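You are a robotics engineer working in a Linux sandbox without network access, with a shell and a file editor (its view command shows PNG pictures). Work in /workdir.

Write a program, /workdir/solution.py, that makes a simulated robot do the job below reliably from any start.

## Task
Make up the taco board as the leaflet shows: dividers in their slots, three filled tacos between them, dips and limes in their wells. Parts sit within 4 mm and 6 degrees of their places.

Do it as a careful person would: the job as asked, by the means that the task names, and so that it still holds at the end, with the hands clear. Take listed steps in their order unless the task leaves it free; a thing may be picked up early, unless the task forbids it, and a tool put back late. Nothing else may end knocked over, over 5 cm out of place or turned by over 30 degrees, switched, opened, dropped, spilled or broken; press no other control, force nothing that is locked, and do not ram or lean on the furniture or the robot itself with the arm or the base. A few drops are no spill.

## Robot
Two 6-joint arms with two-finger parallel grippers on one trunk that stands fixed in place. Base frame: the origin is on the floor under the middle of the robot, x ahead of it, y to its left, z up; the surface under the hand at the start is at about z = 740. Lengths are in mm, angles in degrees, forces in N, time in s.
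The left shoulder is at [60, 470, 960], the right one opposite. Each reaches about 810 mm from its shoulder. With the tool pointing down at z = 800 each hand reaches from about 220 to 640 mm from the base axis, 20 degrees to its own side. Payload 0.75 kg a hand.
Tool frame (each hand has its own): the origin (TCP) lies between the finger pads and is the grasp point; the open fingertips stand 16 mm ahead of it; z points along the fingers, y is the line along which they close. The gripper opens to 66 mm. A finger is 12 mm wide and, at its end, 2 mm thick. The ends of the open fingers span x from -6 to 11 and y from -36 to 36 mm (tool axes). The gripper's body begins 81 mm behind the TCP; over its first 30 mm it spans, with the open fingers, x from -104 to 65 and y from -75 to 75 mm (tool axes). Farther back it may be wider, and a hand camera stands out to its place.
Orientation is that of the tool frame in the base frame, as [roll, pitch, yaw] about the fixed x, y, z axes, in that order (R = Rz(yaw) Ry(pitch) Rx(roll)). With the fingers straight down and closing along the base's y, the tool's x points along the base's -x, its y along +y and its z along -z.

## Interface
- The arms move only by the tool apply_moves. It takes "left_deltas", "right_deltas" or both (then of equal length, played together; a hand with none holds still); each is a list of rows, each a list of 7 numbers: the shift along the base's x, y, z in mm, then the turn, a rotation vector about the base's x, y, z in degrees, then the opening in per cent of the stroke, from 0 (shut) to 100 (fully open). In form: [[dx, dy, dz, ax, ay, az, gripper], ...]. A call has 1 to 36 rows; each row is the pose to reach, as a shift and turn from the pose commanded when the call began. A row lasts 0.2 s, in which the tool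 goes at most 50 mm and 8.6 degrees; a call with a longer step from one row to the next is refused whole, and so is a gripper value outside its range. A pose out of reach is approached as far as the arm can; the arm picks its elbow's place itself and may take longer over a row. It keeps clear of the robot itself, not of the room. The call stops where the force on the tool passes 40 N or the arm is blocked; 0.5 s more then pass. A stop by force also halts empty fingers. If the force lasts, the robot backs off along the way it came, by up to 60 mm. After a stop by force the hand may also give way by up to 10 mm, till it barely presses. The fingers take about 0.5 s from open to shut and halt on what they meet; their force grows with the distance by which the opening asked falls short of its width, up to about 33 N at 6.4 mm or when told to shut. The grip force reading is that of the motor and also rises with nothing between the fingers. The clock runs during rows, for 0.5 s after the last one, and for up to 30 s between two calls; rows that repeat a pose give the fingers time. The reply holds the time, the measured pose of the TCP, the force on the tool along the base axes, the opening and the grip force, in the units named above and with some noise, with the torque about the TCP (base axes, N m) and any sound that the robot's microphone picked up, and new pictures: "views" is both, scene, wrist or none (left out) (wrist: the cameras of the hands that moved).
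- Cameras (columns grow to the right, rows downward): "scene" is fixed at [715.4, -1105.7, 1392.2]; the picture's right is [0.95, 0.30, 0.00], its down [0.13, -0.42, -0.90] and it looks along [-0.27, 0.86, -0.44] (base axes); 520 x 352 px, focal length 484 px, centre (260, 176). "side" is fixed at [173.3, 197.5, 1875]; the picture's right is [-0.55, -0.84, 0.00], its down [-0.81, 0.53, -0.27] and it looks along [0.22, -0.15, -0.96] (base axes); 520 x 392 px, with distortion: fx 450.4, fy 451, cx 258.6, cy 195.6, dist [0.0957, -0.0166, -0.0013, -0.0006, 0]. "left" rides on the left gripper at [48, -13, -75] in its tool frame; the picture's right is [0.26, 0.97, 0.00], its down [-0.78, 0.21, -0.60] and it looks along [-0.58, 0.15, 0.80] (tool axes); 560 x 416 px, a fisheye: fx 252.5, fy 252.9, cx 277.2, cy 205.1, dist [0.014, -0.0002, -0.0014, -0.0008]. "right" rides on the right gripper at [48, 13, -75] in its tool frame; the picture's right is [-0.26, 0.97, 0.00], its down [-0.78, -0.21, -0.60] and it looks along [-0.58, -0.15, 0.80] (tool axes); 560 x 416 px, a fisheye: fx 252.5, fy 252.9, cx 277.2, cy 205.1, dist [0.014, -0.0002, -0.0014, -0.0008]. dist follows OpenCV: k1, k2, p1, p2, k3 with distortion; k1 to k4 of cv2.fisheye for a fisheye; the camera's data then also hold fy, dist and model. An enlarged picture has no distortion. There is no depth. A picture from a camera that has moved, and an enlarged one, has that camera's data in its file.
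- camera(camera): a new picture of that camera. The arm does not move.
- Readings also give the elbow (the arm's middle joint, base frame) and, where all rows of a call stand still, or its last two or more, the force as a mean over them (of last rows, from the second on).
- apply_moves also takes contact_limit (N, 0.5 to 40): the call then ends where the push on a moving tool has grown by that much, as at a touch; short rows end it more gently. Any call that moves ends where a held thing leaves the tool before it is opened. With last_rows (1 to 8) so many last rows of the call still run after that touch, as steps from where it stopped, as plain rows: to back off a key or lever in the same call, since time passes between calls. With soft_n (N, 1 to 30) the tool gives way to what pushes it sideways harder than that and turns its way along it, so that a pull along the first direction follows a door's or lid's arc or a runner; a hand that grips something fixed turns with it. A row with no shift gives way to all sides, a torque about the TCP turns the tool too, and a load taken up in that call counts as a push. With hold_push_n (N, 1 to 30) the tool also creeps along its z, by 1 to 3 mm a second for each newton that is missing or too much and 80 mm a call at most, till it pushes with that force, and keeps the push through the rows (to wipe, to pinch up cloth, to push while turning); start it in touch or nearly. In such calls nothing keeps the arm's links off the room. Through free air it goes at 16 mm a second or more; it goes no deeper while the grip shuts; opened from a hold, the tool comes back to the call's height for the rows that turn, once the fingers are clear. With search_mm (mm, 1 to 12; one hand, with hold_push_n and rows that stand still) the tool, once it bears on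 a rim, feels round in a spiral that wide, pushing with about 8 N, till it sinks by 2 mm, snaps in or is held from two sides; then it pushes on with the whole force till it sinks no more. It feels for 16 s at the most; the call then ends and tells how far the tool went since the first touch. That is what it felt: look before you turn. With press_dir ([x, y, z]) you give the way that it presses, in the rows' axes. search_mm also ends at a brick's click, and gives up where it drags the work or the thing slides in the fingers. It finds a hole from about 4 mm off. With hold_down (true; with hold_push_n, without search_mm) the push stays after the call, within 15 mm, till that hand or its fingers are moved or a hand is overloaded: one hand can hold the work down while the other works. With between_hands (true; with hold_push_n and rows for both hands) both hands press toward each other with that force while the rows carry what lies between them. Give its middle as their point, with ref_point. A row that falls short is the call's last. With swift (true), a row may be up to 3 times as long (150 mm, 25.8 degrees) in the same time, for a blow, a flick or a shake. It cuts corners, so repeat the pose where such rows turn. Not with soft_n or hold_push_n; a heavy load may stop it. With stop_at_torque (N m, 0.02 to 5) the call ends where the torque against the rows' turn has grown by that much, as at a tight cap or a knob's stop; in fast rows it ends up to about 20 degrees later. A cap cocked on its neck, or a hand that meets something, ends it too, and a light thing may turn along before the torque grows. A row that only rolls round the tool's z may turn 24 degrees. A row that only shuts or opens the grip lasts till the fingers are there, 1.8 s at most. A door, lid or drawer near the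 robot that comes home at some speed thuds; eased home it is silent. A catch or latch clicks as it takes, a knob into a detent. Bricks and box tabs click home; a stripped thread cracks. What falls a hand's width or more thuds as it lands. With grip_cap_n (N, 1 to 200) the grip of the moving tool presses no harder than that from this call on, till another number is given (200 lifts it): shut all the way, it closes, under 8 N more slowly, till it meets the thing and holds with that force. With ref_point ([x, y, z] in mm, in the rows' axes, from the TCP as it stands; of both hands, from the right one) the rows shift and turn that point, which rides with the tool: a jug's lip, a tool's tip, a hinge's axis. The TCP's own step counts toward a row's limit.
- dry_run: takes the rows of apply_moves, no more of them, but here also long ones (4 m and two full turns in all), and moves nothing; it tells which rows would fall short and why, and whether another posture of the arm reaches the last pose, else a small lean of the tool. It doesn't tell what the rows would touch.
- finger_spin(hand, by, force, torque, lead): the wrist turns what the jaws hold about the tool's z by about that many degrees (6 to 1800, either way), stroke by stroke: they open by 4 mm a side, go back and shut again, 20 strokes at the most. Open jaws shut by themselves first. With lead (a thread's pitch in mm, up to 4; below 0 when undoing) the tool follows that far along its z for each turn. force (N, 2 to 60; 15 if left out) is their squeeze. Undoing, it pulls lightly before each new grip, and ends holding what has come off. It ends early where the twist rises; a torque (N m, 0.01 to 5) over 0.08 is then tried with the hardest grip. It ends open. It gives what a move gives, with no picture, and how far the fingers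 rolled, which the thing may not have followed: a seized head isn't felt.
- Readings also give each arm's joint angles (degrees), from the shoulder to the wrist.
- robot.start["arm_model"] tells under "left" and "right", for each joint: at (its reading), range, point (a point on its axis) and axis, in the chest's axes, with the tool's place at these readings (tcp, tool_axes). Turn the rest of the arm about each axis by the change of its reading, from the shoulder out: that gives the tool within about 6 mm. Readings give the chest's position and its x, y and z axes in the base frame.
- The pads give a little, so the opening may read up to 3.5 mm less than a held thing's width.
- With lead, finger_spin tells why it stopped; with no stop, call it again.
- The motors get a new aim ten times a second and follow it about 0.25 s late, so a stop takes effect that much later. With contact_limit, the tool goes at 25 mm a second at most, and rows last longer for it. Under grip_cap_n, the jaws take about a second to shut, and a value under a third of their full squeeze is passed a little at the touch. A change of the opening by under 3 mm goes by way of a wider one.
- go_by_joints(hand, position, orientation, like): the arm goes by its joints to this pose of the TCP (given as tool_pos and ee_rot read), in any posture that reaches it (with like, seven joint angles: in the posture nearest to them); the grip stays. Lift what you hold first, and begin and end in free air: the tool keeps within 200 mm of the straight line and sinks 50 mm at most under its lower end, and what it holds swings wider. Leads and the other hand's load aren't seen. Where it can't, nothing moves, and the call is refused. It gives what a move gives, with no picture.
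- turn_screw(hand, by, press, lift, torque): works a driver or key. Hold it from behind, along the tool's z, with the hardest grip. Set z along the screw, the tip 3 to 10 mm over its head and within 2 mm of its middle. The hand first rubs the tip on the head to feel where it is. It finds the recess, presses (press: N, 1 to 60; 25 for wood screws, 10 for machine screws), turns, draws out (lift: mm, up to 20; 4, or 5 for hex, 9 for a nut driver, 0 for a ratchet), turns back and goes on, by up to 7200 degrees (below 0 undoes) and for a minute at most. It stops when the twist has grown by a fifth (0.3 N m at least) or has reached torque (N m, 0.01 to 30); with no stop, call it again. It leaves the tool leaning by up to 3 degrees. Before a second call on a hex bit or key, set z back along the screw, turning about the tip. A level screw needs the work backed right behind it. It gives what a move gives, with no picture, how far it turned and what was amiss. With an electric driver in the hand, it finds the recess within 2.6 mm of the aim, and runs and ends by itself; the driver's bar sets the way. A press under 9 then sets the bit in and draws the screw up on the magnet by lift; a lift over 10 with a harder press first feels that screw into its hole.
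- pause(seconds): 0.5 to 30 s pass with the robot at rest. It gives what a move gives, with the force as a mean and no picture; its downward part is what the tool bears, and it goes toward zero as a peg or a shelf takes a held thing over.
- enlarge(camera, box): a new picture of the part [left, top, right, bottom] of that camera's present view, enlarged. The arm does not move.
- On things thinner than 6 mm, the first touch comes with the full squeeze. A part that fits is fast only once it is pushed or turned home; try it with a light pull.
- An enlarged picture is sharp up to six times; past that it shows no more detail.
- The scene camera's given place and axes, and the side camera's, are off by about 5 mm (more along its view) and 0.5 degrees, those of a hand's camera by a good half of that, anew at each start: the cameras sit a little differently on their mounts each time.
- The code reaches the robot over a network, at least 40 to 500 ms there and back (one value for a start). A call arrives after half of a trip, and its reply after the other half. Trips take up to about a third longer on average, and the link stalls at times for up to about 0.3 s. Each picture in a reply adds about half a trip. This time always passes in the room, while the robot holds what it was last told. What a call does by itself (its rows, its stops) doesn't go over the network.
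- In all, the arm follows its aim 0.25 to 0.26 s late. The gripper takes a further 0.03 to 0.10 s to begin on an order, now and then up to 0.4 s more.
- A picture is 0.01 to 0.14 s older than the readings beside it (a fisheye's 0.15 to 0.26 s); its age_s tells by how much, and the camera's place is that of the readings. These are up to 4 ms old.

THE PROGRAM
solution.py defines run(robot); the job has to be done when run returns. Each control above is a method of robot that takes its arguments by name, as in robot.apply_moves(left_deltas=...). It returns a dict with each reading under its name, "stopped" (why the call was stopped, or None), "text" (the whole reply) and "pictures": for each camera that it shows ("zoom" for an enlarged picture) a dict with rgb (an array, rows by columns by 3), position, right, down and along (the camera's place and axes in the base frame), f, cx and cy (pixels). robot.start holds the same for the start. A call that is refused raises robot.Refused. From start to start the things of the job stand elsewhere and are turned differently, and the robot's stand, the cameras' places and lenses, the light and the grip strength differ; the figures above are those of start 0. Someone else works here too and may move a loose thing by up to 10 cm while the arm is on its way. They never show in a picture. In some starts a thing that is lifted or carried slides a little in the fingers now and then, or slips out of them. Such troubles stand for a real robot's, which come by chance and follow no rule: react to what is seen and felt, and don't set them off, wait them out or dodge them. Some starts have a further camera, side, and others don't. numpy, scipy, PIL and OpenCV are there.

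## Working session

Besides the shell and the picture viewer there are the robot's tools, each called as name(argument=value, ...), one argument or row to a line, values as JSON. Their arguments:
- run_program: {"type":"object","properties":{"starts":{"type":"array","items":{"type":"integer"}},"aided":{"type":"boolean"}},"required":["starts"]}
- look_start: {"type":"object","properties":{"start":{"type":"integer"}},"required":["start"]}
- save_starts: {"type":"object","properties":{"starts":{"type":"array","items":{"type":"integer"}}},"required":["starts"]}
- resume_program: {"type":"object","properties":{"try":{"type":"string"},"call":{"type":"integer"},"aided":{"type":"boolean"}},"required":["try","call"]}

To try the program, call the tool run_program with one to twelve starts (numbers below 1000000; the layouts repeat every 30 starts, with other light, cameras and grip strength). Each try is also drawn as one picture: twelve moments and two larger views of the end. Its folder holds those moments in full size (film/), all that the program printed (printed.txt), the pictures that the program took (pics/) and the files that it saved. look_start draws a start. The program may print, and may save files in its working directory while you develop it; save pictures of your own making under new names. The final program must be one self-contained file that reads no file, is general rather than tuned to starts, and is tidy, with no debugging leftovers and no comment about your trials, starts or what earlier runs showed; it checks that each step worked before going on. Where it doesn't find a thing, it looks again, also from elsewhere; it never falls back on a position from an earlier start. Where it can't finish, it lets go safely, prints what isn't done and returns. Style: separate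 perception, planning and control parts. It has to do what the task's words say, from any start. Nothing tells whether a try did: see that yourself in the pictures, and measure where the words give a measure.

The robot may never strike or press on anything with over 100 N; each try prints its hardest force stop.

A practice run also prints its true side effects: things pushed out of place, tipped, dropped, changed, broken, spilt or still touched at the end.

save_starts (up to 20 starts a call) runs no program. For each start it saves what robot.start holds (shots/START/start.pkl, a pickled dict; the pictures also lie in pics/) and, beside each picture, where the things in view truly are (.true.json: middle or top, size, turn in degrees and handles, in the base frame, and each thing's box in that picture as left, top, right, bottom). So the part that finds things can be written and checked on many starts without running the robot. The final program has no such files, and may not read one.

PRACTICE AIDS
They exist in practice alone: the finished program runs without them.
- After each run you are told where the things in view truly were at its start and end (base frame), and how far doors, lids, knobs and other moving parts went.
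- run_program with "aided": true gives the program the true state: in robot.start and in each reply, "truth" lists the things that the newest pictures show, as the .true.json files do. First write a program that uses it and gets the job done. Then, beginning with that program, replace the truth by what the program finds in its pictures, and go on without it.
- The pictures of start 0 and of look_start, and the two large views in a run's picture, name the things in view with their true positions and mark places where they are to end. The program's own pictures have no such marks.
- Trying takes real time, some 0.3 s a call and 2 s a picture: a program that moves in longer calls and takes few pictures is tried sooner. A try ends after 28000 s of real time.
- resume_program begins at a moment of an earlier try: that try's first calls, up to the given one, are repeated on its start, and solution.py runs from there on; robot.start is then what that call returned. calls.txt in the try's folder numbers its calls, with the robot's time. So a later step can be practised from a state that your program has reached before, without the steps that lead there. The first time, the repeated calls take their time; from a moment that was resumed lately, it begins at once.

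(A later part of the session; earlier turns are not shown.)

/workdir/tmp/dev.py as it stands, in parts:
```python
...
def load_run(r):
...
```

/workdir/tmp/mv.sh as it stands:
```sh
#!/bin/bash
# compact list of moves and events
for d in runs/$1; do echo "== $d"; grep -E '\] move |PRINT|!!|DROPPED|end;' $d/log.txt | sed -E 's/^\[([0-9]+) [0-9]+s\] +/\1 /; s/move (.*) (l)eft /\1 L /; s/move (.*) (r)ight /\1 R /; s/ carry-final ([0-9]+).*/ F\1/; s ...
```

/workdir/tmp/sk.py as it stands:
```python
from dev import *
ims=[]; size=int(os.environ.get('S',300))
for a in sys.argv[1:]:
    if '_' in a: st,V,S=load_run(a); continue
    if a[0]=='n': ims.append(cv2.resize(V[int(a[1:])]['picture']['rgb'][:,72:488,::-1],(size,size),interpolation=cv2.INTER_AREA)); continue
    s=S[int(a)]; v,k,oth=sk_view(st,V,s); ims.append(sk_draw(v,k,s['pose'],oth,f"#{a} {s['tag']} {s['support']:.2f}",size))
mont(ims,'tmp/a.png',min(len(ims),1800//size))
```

run_program(
  starts=[25,26,27,28,29,13],
  aided=true,
)

```text
start 25: the program ran to its end; ended at 1301 s after 284 calls; force stops 0; side effects: none; picture: runs/027_start25/film.png
truly, at the start (base frame, mm): taco board middle [500.0, 107.0, 752.0], turned -88.0 degrees; taco divider middle [409.0, 518.0, 766.0], turned -90.0 degrees; taco divider middle [409.0, 458.0, 766.0], turned -90.0 degrees; taco divider middle [409.0, 398.0, 766.0], turned -90.0 degrees; taco divider middle [436.0, 336.0, 766.0], turned 79.0 degrees; stand-up shell middle [569.0, 513.0, 774.0], turned -90.0 degrees; taco meat portion middle [564.0, -85.0, 754.0], turned -88.0 degrees; cheese stick middle [322.0, 9.0, 746.0], turned -19.0 degrees; tomato slice middle [470.0, -282.0, 750.0], turned 151.0 degrees; stand-up shell middle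 [569.0, 428.0, 774.0], turned -90.0 degrees; taco meat portion middle [597.0, -164.0, 754.0], turned -90.0 degrees; cheese stick middle [479.0, -164.0, 750.0], turned -90.0 degrees; avocado slice middle [386.0, -189.0, 750.0], turned 65.0 degrees; stand-up shell middle [569.0, 343.0, 774.0], turned -90.0 degrees; taco meat portion middle [597.0, -220.0, 754.0], turned -90.0 degrees; cheese stick middle [479.0, -220.0, 750.0], turned -90.0 degrees
truly, at the end (base frame, mm): taco board middle [500.0, 107.0, 752.0], turned -88.0 degrees; taco divider middle [535.0, 41.0, 776.0], turned 92.0 degrees; taco divider middle [531.0, 176.0, 776.0], turned -88.0 degrees; taco divider middle [534.0, 108.0, 776.0], turned -88.0 degrees; taco divider middle [529.0, 244.0, 776.0], turned 92.0 degrees; stand-up shell middle [569.0, 513.0, 774.0], turned -90.0 degrees; taco meat portion middle [564.0, -85.0, 754.0], turned -88.0 degrees; cheese stick middle [322.0, 9.0, 746.0], turned -19.0 degrees; tomato slice middle [470.0, -282.0, 750.0], turned 151.0 degrees; stand-up shell middle [530.0, 210.0, 794.0], turned -88.0 degrees; taco meat portion middle [597.0, -164.0, 754.0], turned -90.0 degrees; cheese stick middle [479.0, -164.0, 750.0], turned -90.0 degrees; avocado slice middle [386.0, -189.0, 750.0], turned 65.0 degrees; stand-up shell middle [569.0, 344.0, 774.0], turned -90.0 degrees; taco meat portion middle [597.0, -220.0, 754.0], turned -90.0 degrees; cheese stick middle [479.0, -220.0, 750.0], turned -90.0 degrees
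DEV STOP dev time limit

start 26: the program ran to its end; ended at 1300 s after 314 calls; force stops 0; side effects: none; picture: runs/027_start26/film.png
truly, at the start (base frame, mm): taco board middle [493.0, 147.0, 752.0], turned -88.0 degrees; taco divider middle [392.0, 554.0, 766.0], turned 110.0 degrees; taco divider middle [359.0, 508.0, 766.0], turned -90.0 degrees; taco divider middle [359.0, 448.0, 766.0], turned -90.0 degrees; taco divider middle [359.0, 388.0, 766.0], turned -90.0 degrees; stand-up shell middle [355.0, 690.0, 770.0], turned 105.0 degrees; taco meat portion middle [415.0, -76.0, 754.0], turned 101.0 degrees; cheese stick middle [427.0, -177.0, 750.0], turned -163.0 degrees; tomato slice middle [425.0, -367.0, 746.0], turned 84.0 degrees; stand-up shell middle [519.0, 478.0, 774.0], turned -90.0 degrees; taco meat portion middle [547.0, -134.0, 754.0], turned -90.0 degrees; cheese stick middle [659.0, -128.0, 746.0], turned 10.0 degrees; avocado slice middle [275.0, 188.0, 746.0], turned -11.0 degrees; stand-up shell middle [519.0, 393.0, 774.0], turned -90.0 degrees; taco meat portion middle [544.0, -75.0, 754.0], turned -72.0 degrees; cheese stick middle [317.0, -390.0, 746.0], turned -44.0 degrees
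truly, at the end (base frame, mm): taco board middle [493.0, 147.0, 752.0], turned -88.0 degrees; taco divider middle [523.0, 285.0, 776.0], turned 92.0 degrees; taco divider middle [526.0, 148.0, 776.0], turned -88.0 degrees; taco divider middle [524.0, 216.0, 776.0], turned -88.0 degrees; taco divider middle [528.0, 79.0, 776.0], turned -88.0 degrees; stand-up shell middle [525.0, 337.0, 779.0], turned 90.0 degrees; taco meat portion middle [415.0, -76.0, 754.0], turned 101.0 degrees; cheese stick middle [427.0, -177.0, 750.0], turned -163.0 degrees; tomato slice middle [425.0, -367.0, 746.0], turned 84.0 degrees; stand-up shell middle [523.0, 251.0, 794.0], turned -88.0 degrees; taco meat portion middle [547.0, -134.0, 754.0], turned -90.0 degrees; cheese stick middle [659.0, -128.0, 746.0], turned 10.0 degrees; avocado slice middle [275.0, 188.0, 746.0], turned -11.0 degrees; stand-up shell middle [528.0, 315.0, 817.0], turned -89.0 degrees; taco meat portion middle [544.0, -75.0, 754.0], turned -72.0 degrees; cheese stick middle [317.0, -390.0, 746.0], turned -44.0 degrees
DEV STOP dev time limit

start 27: the program ran to its end; ended at 1303 s after 306 calls; force stops 0; side effects: none; picture: runs/027_start27/film.png
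truly, at the start (base frame, mm): taco board middle [415.0, 148.0, 752.0], turned -93.0 degrees; taco divider middle [309.0, 568.0, 766.0], turned -90.0 degrees; taco divider middle [309.0, 508.0, 766.0], turned -90.0 degrees; taco divider middle [295.0, 444.0, 766.0], turned 144.0 degrees; taco divider middle [309.0, 388.0, 766.0], turned -90.0 degrees; stand-up shell middle [469.0, 563.0, 774.0], turned -90.0 degrees; taco meat portion middle [473.0, -232.0, 754.0], turned 94.0 degrees; cheese stick middle [234.0, 152.0, 746.0], turned -113.0 degrees; tomato slice middle [237.0, 76.0, 746.0], turned -104.0 degrees; stand-up shell middle [479.0, 462.0, 774.0], turned 94.0 degrees; taco meat portion middle [497.0, -134.0, 754.0], turned -90.0 degrees; cheese stick middle [238.0, -5.0, 746.0], turned 83.0 degrees; avocado slice middle [396.0, -198.0, 750.0], turned -180.0 degrees; stand-up shell middle [469.0, 393.0, 774.0], turned -90.0 degrees; taco meat portion middle [497.0, -190.0, 754.0], turned -90.0 degrees; cheese stick middle [198.0, -170.0, 746.0], turned -178.0 degrees
truly, at the end (base frame, mm): taco board middle [414.0, 148.0, 752.0], turned -93.0 degrees; taco divider middle [455.0, 282.0, 776.0], turned -93.0 degrees; taco divider middle [447.0, 147.0, 776.0], turned -92.0 degrees; taco divider middle [443.0, 79.0, 776.0], turned -93.0 degrees; taco divider middle [451.0, 214.0, 776.0], turned -93.0 degrees; stand-up shell middle [445.0, 113.0, 794.0], turned 87.0 degrees; taco meat portion middle [473.0, -232.0, 754.0], turned 94.0 degrees; cheese stick middle [234.0, 152.0, 746.0], turned -113.0 degrees; tomato slice middle [237.0, 76.0, 746.0], turned -104.0 degrees; stand-up shell middle [449.0, 181.0, 794.0], turned 87.0 degrees; taco meat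 portion middle [499.0, -119.0, 754.0], turned -100.0 degrees; cheese stick middle [238.0, -5.0, 746.0], turned 83.0 degrees; avocado slice middle [396.0, -198.0, 750.0], turned -180.0 degrees; stand-up shell middle [453.0, 248.0, 794.0], turned -93.0 degrees; taco meat portion middle [497.0, -190.0, 754.0], turned -90.0 degrees; cheese stick middle [198.0, -170.0, 746.0], turned -178.0 degrees
DEV STOP dev time limit

start 28: the program ran to its end; ended at 1304 s after 292 calls; force stops 0; side effects: none; picture: runs/027_start28/film.png
truly, at the start (base frame, mm): taco board middle [454.0, 100.0, 752.0], turned -90.0 degrees; taco divider middle [366.0, 515.0, 766.0], turned -90.0 degrees; taco divider middle [366.0, 455.0, 766.0], turned -90.0 degrees; taco divider middle [366.0, 395.0, 766.0], turned -90.0 degrees; taco divider middle [366.0, 335.0, 766.0], turned -90.0 degrees; stand-up shell middle [526.0, 510.0, 774.0], turned -90.0 degrees; taco meat portion middle [602.0, -3.0, 750.0], turned -179.0 degrees; cheese stick middle [653.0, -184.0, 746.0], turned 18.0 degrees; tomato slice middle [421.0, -435.0, 746.0], turned 76.0 degrees; stand-up shell middle [526.0, 425.0, 774.0], turned -90.0 degrees; taco meat portion middle [477.0, -125.0, 754.0], turned -65.0 degrees; cheese stick middle [542.0, -194.0, 750.0], turned -88.0 degrees; avocado slice middle [561.0, -350.0, 750.0], turned 91.0 degrees; stand-up shell middle [526.0, 340.0, 774.0], turned -90.0 degrees; taco meat portion middle [547.0, -240.0, 754.0], turned -90.0 degrees; cheese stick middle [316.0, -303.0, 750.0], turned -134.0 degrees
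truly, at the end (base frame, mm): taco board middle [454.0, 96.0, 752.0], turned -91.0 degrees; taco divider middle [488.0, 150.0, 773.0], turned -88.0 degrees; taco divider middle [489.0, 218.0, 773.0], turned -91.0 degrees; taco divider middle [487.0, 93.0, 777.0], turned -91.0 degrees; taco divider middle [487.0, 28.0, 776.0], turned -91.0 degrees; stand-up shell middle [625.0, 322.0, 772.0], turned 168.0 degrees; taco meat portion middle [602.0, -3.0, 750.0], turned -179.0 degrees; cheese stick middle [653.0, -184.0, 746.0], turned 18.0 degrees; tomato slice middle [421.0, -435.0, 746.0], turned 76.0 degrees; stand-up shell middle [476.0, 135.0, 804.0], turned -79.0 degrees; taco meat portion middle [477.0, -125.0, 754.0], turned -65.0 degrees; cheese stick middle [542.0, -194.0, 750.0], turned -88.0 degrees; avocado slice middle [561.0, -350.0, 750.0], turned 91.0 degrees; stand-up shell middle [491.0, 295.0, 772.0], turned 102.0 degrees; taco meat portion middle [547.0, -240.0, 754.0], turned -90.0 degrees; cheese stick middle [316.0, -303.0, 750.0], turned -134.0 degrees
DEV STOP dev time limit

start 29: the program ran to its end; ended at 1304 s after 313 calls; force stops 0; side effects: tb topping2 broken; picture: runs/027_start29/film.png
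truly, at the start (base frame, mm): taco board middle [468.0, 159.0, 752.0], turned -89.0 degrees; taco divider middle [359.0, 568.0, 766.0], turned -90.0 degrees; taco divider middle [359.0, 508.0, 766.0], turned -90.0 degrees; taco divider middle [359.0, 448.0, 766.0], turned -90.0 degrees; taco divider middle [359.0, 388.0, 766.0], turned -90.0 degrees; stand-up shell middle [418.0, 688.0, 770.0], turned 72.0 degrees; taco meat portion middle [547.0, -78.0, 754.0], turned -90.0 degrees; cheese stick middle [696.0, -154.0, 746.0], turned -107.0 degrees; tomato slice middle [284.0, 262.0, 746.0], turned 168.0 degrees; stand-up shell middle [601.0, 424.0, 774.0], turned 0.0 degrees; taco meat portion middle [547.0, -134.0, 754.0], turned -90.0 degrees; cheese stick middle [398.0, -86.0, 750.0], turned 162.0 degrees; avocado slice middle [243.0, -338.0, 746.0], turned -168.0 degrees; stand-up shell middle [490.0, 406.0, 774.0], turned 85.0 degrees; taco meat portion middle [547.0, -190.0, 754.0], turned -90.0 degrees; cheese stick middle [460.0, -126.0, 750.0], turned -5.0 degrees
truly, at the end (base frame, mm): taco board middle [470.0, 159.0, 752.0], turned -89.0 degrees; taco divider middle [501.0, 295.0, 776.0], turned -89.0 degrees; taco divider middle [504.0, 91.0, 776.0], turned -90.0 degrees; taco divider middle [503.0, 159.0, 776.0], turned -89.0 degrees; taco divider middle [502.0, 227.0, 776.0], turned -89.0 degrees; stand-up shell middle [513.0, 487.0, 774.0], turned 83.0 degrees; taco meat portion middle [546.0, -63.0, 754.0], turned -96.0 degrees; cheese stick middle [696.0, -154.0, 746.0], turned -107.0 degrees; tomato slice middle [284.0, 262.0, 746.0], turned 168.0 degrees; stand-up shell middle [601.0, 423.0, 774.0], turned 0.0 degrees; taco meat portion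 middle [543.0, -114.0, 754.0], turned -102.0 degrees; cheese stick middle [397.0, -56.0, 750.0], turned 156.0 degrees; avocado slice middle [243.0, -338.0, 746.0], turned -168.0 degrees; stand-up shell middle [436.0, -193.0, 770.0], turned 73.0 degrees; taco meat portion middle [540.0, -174.0, 754.0], turned -97.0 degrees; cheese stick middle [453.0, -101.0, 750.0], turned -14.0 degrees
DEV STOP dev time limit

start 13: the program ran to its end; ended at 1315 s after 276 calls; force stops 0; side effects: none; picture: runs/027_start13/film.png
truly, at the start (base frame, mm): taco board middle [454.0, 50.0, 752.0], turned -90.0 degrees; taco divider middle [381.0, 446.0, 766.0], turned -86.0 degrees; taco divider middle [359.0, 408.0, 766.0], turned -90.0 degrees; taco divider middle [359.0, 348.0, 766.0], turned -90.0 degrees; taco divider middle [359.0, 288.0, 766.0], turned -90.0 degrees; stand-up shell middle [519.0, 463.0, 774.0], turned -90.0 degrees; taco meat portion middle [547.0, -178.0, 754.0], turned -90.0 degrees; cheese stick middle [281.0, -10.0, 746.0], turned 91.0 degrees; tomato slice middle [240.0, -233.0, 746.0], turned -162.0 degrees; stand-up shell middle [519.0, 378.0, 774.0], turned -90.0 degrees; taco meat portion middle [547.0, -234.0, 754.0], turned -90.0 degrees; cheese stick middle [463.0, -222.0, 750.0], turned -165.0 degrees; avocado slice middle [418.0, -344.0, 750.0], turned -42.0 degrees; stand-up shell middle [519.0, 293.0, 774.0], turned -90.0 degrees; taco meat portion middle [547.0, -290.0, 754.0], turned -90.0 degrees; cheese stick middle [429.0, -290.0, 750.0], turned -90.0 degrees
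truly, at the end (base frame, mm): taco board middle [453.0, 50.0, 752.0], turned -90.0 degrees; taco divider middle [487.0, 118.0, 776.0], turned -90.0 degrees; taco divider middle [487.0, 50.0, 776.0], turned -90.0 degrees; taco divider middle [487.0, -18.0, 776.0], turned 91.0 degrees; taco divider middle [486.0, 186.0, 776.0], turned -90.0 degrees; stand-up shell middle [582.0, 229.0, 783.0], turned -87.0 degrees; taco meat portion middle [547.0, -178.0, 754.0], turned -90.0 degrees; cheese stick middle [281.0, -10.0, 746.0], turned 91.0 degrees; tomato slice middle [240.0, -233.0, 746.0], turned -162.0 degrees; stand-up shell middle [486.0, 152.0, 794.0], turned -89.0 degrees; taco meat portion middle [547.0, -234.0, 754.0], turned -90.0 degrees; cheese stick middle [463.0, -222.0, 750.0], turned -165.0 degrees; avocado slice middle [418.0, -344.0, 750.0], turned -42.0 degrees; stand-up shell middle [513.0, 263.0, 772.0], turned -92.0 degrees; taco meat portion middle [547.0, -290.0, 754.0], turned -90.0 degrees; cheese stick middle [429.0, -290.0, 750.0], turned -90.0 degrees
DEV STOP dev time limit
```

```bash
cd /workdir; W=50 tmp/mv.sh '027_*'
```

```text
== runs/027_start13
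25 lime R F1|z813|35 SLIP|39 lime L F0|z794|48 SLIP|51 lime L F0|z796|59 SLIP|62 lime L F0|z795|70 SLIP|73 lime L F0|z794|82 SLIP|85 lime L F0|98 lime R F0|108 salsa dip R F0|120 cream dip R F0|132 divider L F0|z841|140 SLIP|143 divider L F0|154 divider L F0|165 divider L F0|176 divider L F2|187 shell L F0|z869|196 SLIP|199 shell L F0|210 shell L F0|211 shell LOST|214 no shell |227 shell L c6|228 shell SHIFTED|228 shell L F1|229 shell LOST|232 no shell |245 shell L c2|246 shell LOST|249 no shell |262 no shell |275 shell L c8|276 end; wall 1886.02 cpu 247.98|
== runs/027_start25
25 lime R c1|37 lime L F0|z801|45 SLIP|48 lime L F0|60 lime R F1|z796|69 SLIP|72 lime R F0|73 lime LOST|76 lime R F6|79 lime LOST|83 lime R F9|86 lime LOST|89 lime R F2|93 lime LOST|96 lime R F2|110 lime LOST|114 lime L F5|115 lime LOST|118 lime L F1|121 lime LOST|124 lime L F2|125 lime SHIFTED|125 lime L c20|127 lime LOST|130 lime L F1|133 lime LOST|136 lime L F6|138 lime LOST|141 lime L F8|154 salsa dip R F1|167 cream dip R F0|179 divider L F0|189 divider L F0|199 divider L F0|210 divider L F1|z847|218 SLIP|221 divider L F1|z860|229 SLIP|232 lying divider L c5|244 upended divider L c3|254 divider L F0|264 shell L F0|265 shell SHIFTED|265 shell L F0|z858|273 SLIP|276 shell L shove-f0|284 end; wall 1691.36 cpu 183.48|
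== runs/027_start26
25 lime R c1|36 lime L F0|z793|44 SLIP|47 lime L F0|58 lime R F1|61 lime LOST|64 lime R F1|z805|73 SLIP|77 lime L F0|90 salsa dip R F1|100 cream dip R F0|111 divider L F0|121 divider L F0|135 divider L F0|146 divider L F0|z857|154 SLIP|157 divider L F0|171 shell L F0|z874|179 SLIP|182 shell L F0|z851|190 SLIP|193 shell L F0|z865|201 SLIP|204 shell L F1|z861|212 SLIP|228 shell L F1|234 !! stopped in row 18 (left hand): held thing l|236 SLIP|252 shell L shove-f0|263 no shell |276 no shell |289 no shell |302 no shell |314 end; wall 1918.54 cpu 259.34|
== runs/027_start27
25 lime R c1|z794|35 SLIP|38 lime R c1|z797|47 SLIP|51 lime L F2|z814|59 SLIP|62 lime L F0|76 lime R F1|z804|85 SLIP|88 lime R F0|z802|96 SLIP|100 lime L F0|z805|108 SLIP|112 lime R F0|124 salsa dip R F0|134 cream dip R F1|146 divider L F0|157 divider L F0|167 divider L F0|z852|175 SLIP|178 divider L F0|188 divider L F0|199 shell L F0|z874|207 SLIP|210 shell L F0|z875|218 SLIP|221 shell L F0|231 shell L F1|241 shell L F1|z864|249 SLIP|252 shell L F0|z845|260 SLIP|263 shell L F0|z878|273 SLIP|276 shell L F0|z855|285 SLIP|288 shell L shove-f0|306 end; wall 1863.3 cpu 247.98|
== runs/027_start28
27 lime L F0|z794|35 SLIP|38 lime L F0|z794|47 SLIP|50 lime L F0|z793|58 SLIP|61 lime L F0|73 lime R F0|z802|81 SLIP|85 lime L F0|86 lime SHIFTED|87 lime R F0|99 salsa dip R F1|z793|107 SLIP|110 salsa dip R F1|z804|118 SLIP|121 salsa dip R F1|132 cream dip R F0|145 divider L F0|156 divider L F0|166 divider L F0|180 divider L F0|192 shell L F0|z876|201 SLIP|204 shell L F0|z859|212 SLIP|215 shell L shove-f0|227 shell L F0|228 shell SHIFTED|228 shell L F0|z863|237 SLIP|240 no shell |253 shell L F0|254 shell LOST|257 shell L F0|258 shell LOST|261 no shell |274 no shell |287 shell L F0|288 shell LOST|291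 shell L F0|292 end; wall 1830.16 cpu 316.68|
== runs/027_start29
27 lime L F3|28 lime SHIFTED|28 lime L F3|31 lime SHIFTED|36 lime L F3|37 lime SHIFTED|37 lime L F3|51 lime L F0|63 lime R F1|z825|71 SLIP|74 lime R F1|z805|84 SLIP|88 lime L F0|102 salsa dip R F1|117 cream dip L F0|130 divider L F0|z856|138 SLIP|141 divider L F0|152 divider L F0|z806|160 SLIP|163 lying divider L drag4|172 lying divider L c7|184 lying divider L c4|189 fingers missed the lying divider.|189 lying divider L c5|200 upended divider LOST|204 lying divider R c4|216 upended divider R c2|217 upended divider LOST|220 lying divider R c5|229 fingers missed the lying divider.|229 lying divider R c5|242 upended divider L c2|253 divider L F0|265 divider L F0|275 divider L F1|285 shell L F0|286 shell LOST|302 shell L F0|308 !! heard: thud|z889|310 SLIP|313 end; wall 1975.2 cpu 307.86|
```

```bash
cd /workdir && export OMP_NUM_THREADS=1 && S=300 python3 tmp/sk.py 027_start29 n160 n171 n183 n200 n215 n217 n228 n241 n286 n305 n310 n311 027_start28 n201 n212 n226 n237 027_start26 n212 n236 027_start13 n196 n211 027_start25 n69 n73 n79 n110; grep -E '\] move|!!' runs/027_start29/log.txt | sed -n '13,32p' | sed 's/  */ /g' | cut -c1-150
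```

```text
[152 585s] move divider left carry-final 0.29 32.0 [350.7 448.9 744. ] [496. 228.1 754. ] [-0. 0. 0.] [ 0. 0. 22.]
[163 624s] move lying divider left drag 4.55 8.0 [478.7 375.5 744. ] [418.7 479.5 744. ] [-120. 0. 32.] [-20.6 -1.6 21.2]
[172 689s] move lying divider left carry 7.76 58.0 [419.2 475.1 744. ] [497. 156.1 764. ] [-0. 0. 0.] [0. 0. 5.]
[184 740s] move lying divider left carry 4.6 58.0 [499.2 152.1 764. ] [299.6 428.1 779. ] [ -0. 0. -46.] [3.6 0. 8.3]
[189 759s] move lying divider left carry 5.27 58.0 [499.4 151.6 764. ] [ 339.8 -156.4 779. ] [180. 0. 40.] [-7.8 0. 7.8]
[204 830s] move lying divider right carry 4.86 58.0 [ 344.2 -144.1 744. ] [ 314.6 -258.1 779. ] [ -0. 0. -46.] [3.6 0. 8.3]
[216 887s] move upended divider right carry 2.84 32.0 [ 320. -251.6 744. ] [491.3 137.6 786. ] [180. 0. 40.] [-3.5 0. 41.2]
[220 915s] move lying divider right carry 5.05 58.0 [ 324.1 -227.3 744. ] [456.7 88.6 799.1] [-0. 0. 40.] [-3.2 0. 7.8]
[229 953s] move lying divider right carry 5.19 58.0 [ 323.4 -224.4 744. ] [456.7 88.6 799.1] [180. 0. 40.] [ 3.2 -0. 7.8]
[242 1009s] move upended divider left carry 2.87 32.0 [451.1 84.6 764.1] [508. 180.1 786. ] [180. 0. -46.] [-5. 0. 41.9]
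[253 1047s] move divider left carry-final 0.29 32.0 [352.9 388. 744. ] [496. 228.1 754. ] [-0. 0. 0.] [ 0. 0. 22.]
[265 1087s] move divider left carry-final 0.32 32.0 [473.7 180.6 764. ] [496.7 159.3 754.3] [-0. 0. -8.] [ 1. 0. 22.4]
[275 1116s] move divider left carry-final 1.84 32.0 [354.2 509.8 744. ] [497.4 91.4 754.9] [-0. 0. -8.] [23. 0. 22.4]
[285 1150s] move shell left carry-final 0.25 65.0 [484.6 407.7 744. ] [498.2 261.4 765.1] [-0. 0. -8.] [ 1.4 0. 46.4]
[302 1235s] move shell left carry-final 0.31 65.0 [413.1 689.7 740. ] [498.2 261.4 765.1] [180. 0. 0.] [ 0. 0. 46.]
[308 1285s] !! heard: thudTraceback (most recent call last):
  File "/workdir/tmp/sk.py", line 5, in <module>
    if a[0]=='n': ims.append(cv2.resize(V[int(a[1:])]['picture']['rgb'][:,72:488,::-1],(size,size),interpolation=cv2.INTER_AREA)); continue
                                        ~^^^^^^^^^^^^
KeyError: 171
```

View /workdir/tmp/a.png

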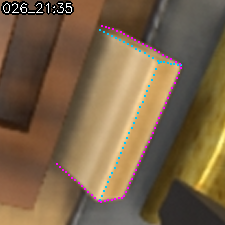

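```bash
cd /workdir && export OMP_NUM_THREADS=1 && python3 - <<'E'
s=open('tmp/sk.py').read()
s=s.replace("ims.append(cv2.resize(V[int(a[1:])]['picture']['rgb'][:,72:488,::-1],(size,size),interpolation=cv2.INTER_AREA)); continue","n=min(k for k in V if k>=int(a[1:])); ims.append(cv2.resize(V[n]['picture']['rgb'][:340,110:450,::-1],(size,size),interpolation=cv2.INTER_AREA)); cv2.putText(ims[-1],f'{rn[-3:]}:{n}',(2,size-4),0,.5,(255,255,255),1); continue").replace("load_run(a); continue","load_run(a); rn=a; continue")
open('tmp/sk.py','w').write(s)
E
S=290 python3 tmp/sk.py 027_start29 n160 n171 n183 n200 n215 n217 n228 n241 n286 n305 n310 n311 027_start28 n201 n212 n226 n237 027_start26 n212 n236 027_start13 n196 n211 027_start25 n69 n73 n79 n110; sed -n '/^\[302 /,$p' runs/027_start29/log.txt | grep -v fallen | grep -v found | sed 's/  */ /g' | cut -c1-150 | head -20
```

```text
[302 1235s] move shell left carry-final 0.31 65.0 [413.1 689.7 740. ] [498.2 261.4 765.1] [180. 0. 0.] [ 0. 0. 46.]
[303 1270s] #128 tray tray [-6.2 -0.9 -0. 0. 0. -0.4] 0.55 0.75 0.3
[303 1270s] #129 locate shell [ 1.6 1.4 -1.3 -0. -0. -0.2] 0.57 0.86 1.0
[303 1270s] gauged [-0.1 -0. -1.9 -0. 0. 0. ] 0.6
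[305 1274s] #130 locate shell [ 0.1 -0.2 -1.9 -0. 0. 0.2] 0.54 0.82 1.0
[305 1274s] gauged [ 0. -0. -2.4 -0. 0. -0. ] 0.57
[306 1277s] at grasp [0.3 0.3 0.1] [-0.1 0.2 -0.1]
[307 1279s] gripped 49.0 [ 0.1 0.9 -0.7]
[308 1285s] !! heard: thud
[308 1285s] DROPPED [515.9 326.9 889.8]
[309 1286s] opened 61.7 [ 0.3 -0.8 0.3]
[310 1291s] PRINT Looking again: the shell slipped out of the fingers.
[313 1304s] end; wall 1975.2 cpu 307.86
```

View /workdir/tmp/a.png

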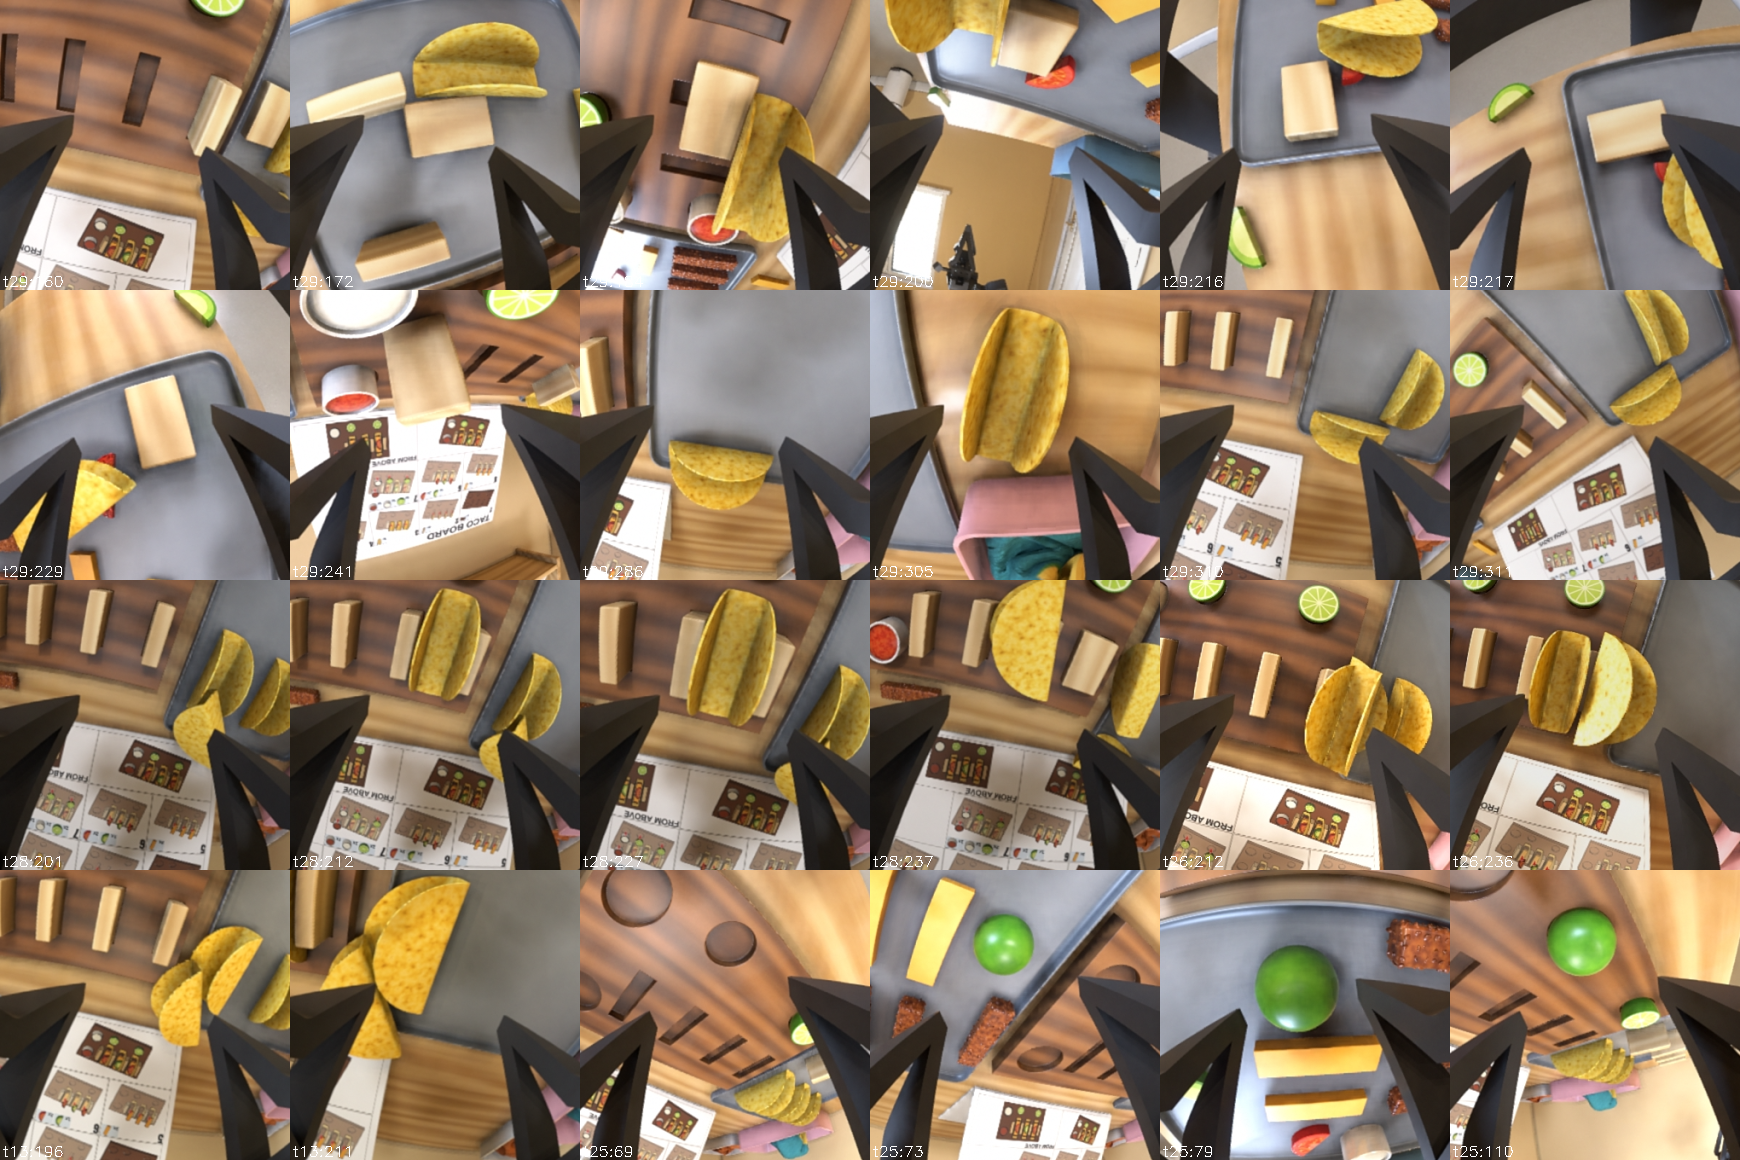

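```bash
cd /workdir && sed -n '/^\[27 .*move/,/^\[52 /p' runs/027_start29/log.txt | grep -v fallen | sed 's/  */ /g' | cut -c1-130 | head -48; echo; sed -n '/^\[58 .*move/,/^\[65 /p' runs/027_start26/log.txt | grep -v fallen | sed 's/  */ /g' | cut -c1-130 | head -12; cat runs/02[67]*/log.txt | grep -c stalled
```

```text
[27 139s] move lime left carry-final 3.07 60.0 [ 297. -220.1 744. ] [388.7 260.5 754. ] [-75. 0. -46.] [ 1.5 -5.6 21.2]
[28 146s] #1 tray tray [ 4.4 -12.8 0. -0. 0. -0.1] 0.5 0.54 0.4
[28 146s] #2 locate lime [ 4.1 -8. 1.5 -0.1 -0. -0. ] 0.43 0.84 1.0
[28 146s] PRINT Looking again: the lime stands otherwise than expected.
[28 146s] move lime left carry-final 3.58 60.0 [ 301.1 -228.1 744. ] [388.7 260.5 754. ] [-75. 0. -50.] [ 1.6 -5.9 21.8]
[29 150s] #3 tray tray [ 0.4 -1.7 -0. 0. 0. -0.3] 0.56 0.51 0.43
[29 150s] #4 locate lime [-0.1 0.7 1.7 -0. -0. -0. ] 0.45 0.83 1.0
[29 150s] gauged [-0.5 1.1 2.5 -0. -0. -0. ] 0.52
[31 155s] #5 locate lime [ 5.7 -7.4 1. -0. 0. -0. ] 0.27 0.69 1.0
[31 155s] PRINT Looking again: the lime stands otherwise than expected.
[35 178s] found lime [ 296.7 -220. 744. ] -0.0 0.0 1.07
[36 186s] move lime left carry-final 3.07 60.0 [ 296.7 -220. 744. ] [388.7 260.5 754. ] [-75. 0. -46.] [ 1.5 -5.6 21.2]
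[37 194s] #6 tray tray [ 6.1 -1.4 0. 0. 0. -1.4] 0.38 0.43 0.35
[37 194s] #7 locate lime [ 4.5 -7.9 1.5 -0.1 -0. -0. ] 0.43 0.82 1.0
[37 194s] PRINT Looking again: the lime stands otherwise than expected.
[37 194s] move lime left carry-final 3.57 60.0 [ 301.2 -228. 744. ] [388.7 260.5 754. ] [-75. 0. -50.] [ 1.6 -5.9 21.8]
[38 198s] #8 tray tray [ 0.2 -0.2 -0. 0. 0. 0. ] 0.57 0.51 0.43
[38 198s] #9 locate lime [-0. 0.3 1.7 -0. -0. -0. ] 0.45 0.83 1.0
[38 198s] gauged [-0.5 1.2 2.4 -0. -0. -0. ] 0.51
[40 202s] #10 locate lime [ 0.3 -3.3 0.7 0. 0. -0. ] 0.25 0.53 1.0
[40 202s] gauged [-0.9 5.3 3.4 -0.1 -0. -0. ] 0.49
[41 204s] settle [ 0.7 -1.5 -1.2] [-0.1 0.3 -0. ]
[42 206s] at grasp [-0.8 -0.3 1.3] [-0.3 0.3 -0. ]
[43 208s] gripped 44.1 [ 3.7 -0.3 0.5]
[45 218s] carried [ 0.2 -0.2 2.6] 43.7
[45 218s] #11 held lime [ 0.9 -0.2 -0.7 0.1 -0.2 0. ] 0.31 0.46 0.66
[45 218s] #12 board board [-0.7 -1.7 1.7 -0.2 -0.2 0.1] 0.47 0.45 0.46
[46 221s] #13 held-slid lime [ 0.3 -0.7 -0.6 -1.1 -0.8 0. ] 0.42 0.32 0.66
[46 221s] #14 board board [-0.3 -1.4 1.9 -0.2 -0.2 0.1] 0.48 0.36 0.43
[47 223s] settle [-1.1 0.8 0. ] [ 1.2 -0.6 2.2]
[48 225s] settle [ 1.2 -0.6 2.2] [-0.5 -0.2 -1.6]
[48 225s] above [-0.5 -0.2 -1.6] [-0.1 -0.1 0.1] drop 0.0
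[49 227s] down [-0.9 -0.2 -2.4] [ 0.1 -0.2 0.1]
[50 228s] opened 54.2 [ 0.7 0.3 -0.2]
[51 233s] #15 board board [-0.3 -0.6 1.3 -0.1 -0.1 0. ] 0.43 0.3 0.63
[51 233s] seat 0.31 [ 5.5 8.6 9.2 5.1 3.9 6.4 13.7]
[51 233s] #16 locate lime [-1.6 4.6 -0.3 -0. 0. -0. ] 0.31 0.39 0.86
[51 233s] RESULT lime [2. 3.9 0.3 0. ]
[51 233s] move lime left carry-final 0.24 60.0 [389.9 262.8 755.2] [387.8 258.9 754.8] [15. 0. 0.] [ 0. 0. 17.]
[52 240s] #17 locate lime [-1.2 -1.3 0.1 -0. -0. -0. ] 0.39 0.45 1.0

[58 246s] move lime right carry-final 1.55 60.0 [ 330.8 -260.8 744. ] [423.8 113. 754.1] [105. 0. -30.] [-1. 3.9 19.3]
[59 252s] #16 tray tray [-3.6 9.3 0.7 0. -0. 0.8] 0.51 0.58 0.56
[59 252s] #17 locate lime [ 1.3 0.1 -0.1 -0. -0. -0. ] 0.62 0.86 1.0
[59 252s] gauged [-0. 0.1 -0.2 -0. -0. -0. ] 0.61
[61 257s] #18 locate lime [-10.5 -1.9 0.8 0. -0. 0. ] 0.07 -0.0 0.94
[61 257s] PRINT Looking again: the lime is not where it was expected.
[64 270s] found lime [ 309.9 -178.6 744. ] 0.0 0.0 1.17
[64 270s] move lime right carry-final 1.49 60.0 [ 309.9 -178.6 744. ] [423.8 113. 754.1] [105. 0. -30.] [-1. 3.9 19.3]
[66 282s] #19 tray tray [ 0.4 -0.3 0.2 0. -0. 0.2] 0.73 0.58 0.38
[66 282s] #20 locate lime [ 1.7 0.3 -0.1 -0. -0. -0. ] 0.57 0.83 1.0
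[66 282s] gauged [ 0. 0. -0.1 -0. -0. -0. ] 0.57
[68 286s] #21 locate lime [-0.1 0.4 -0.4 -0. -0. -0. ] 0.57 0.82 1.0
1
```

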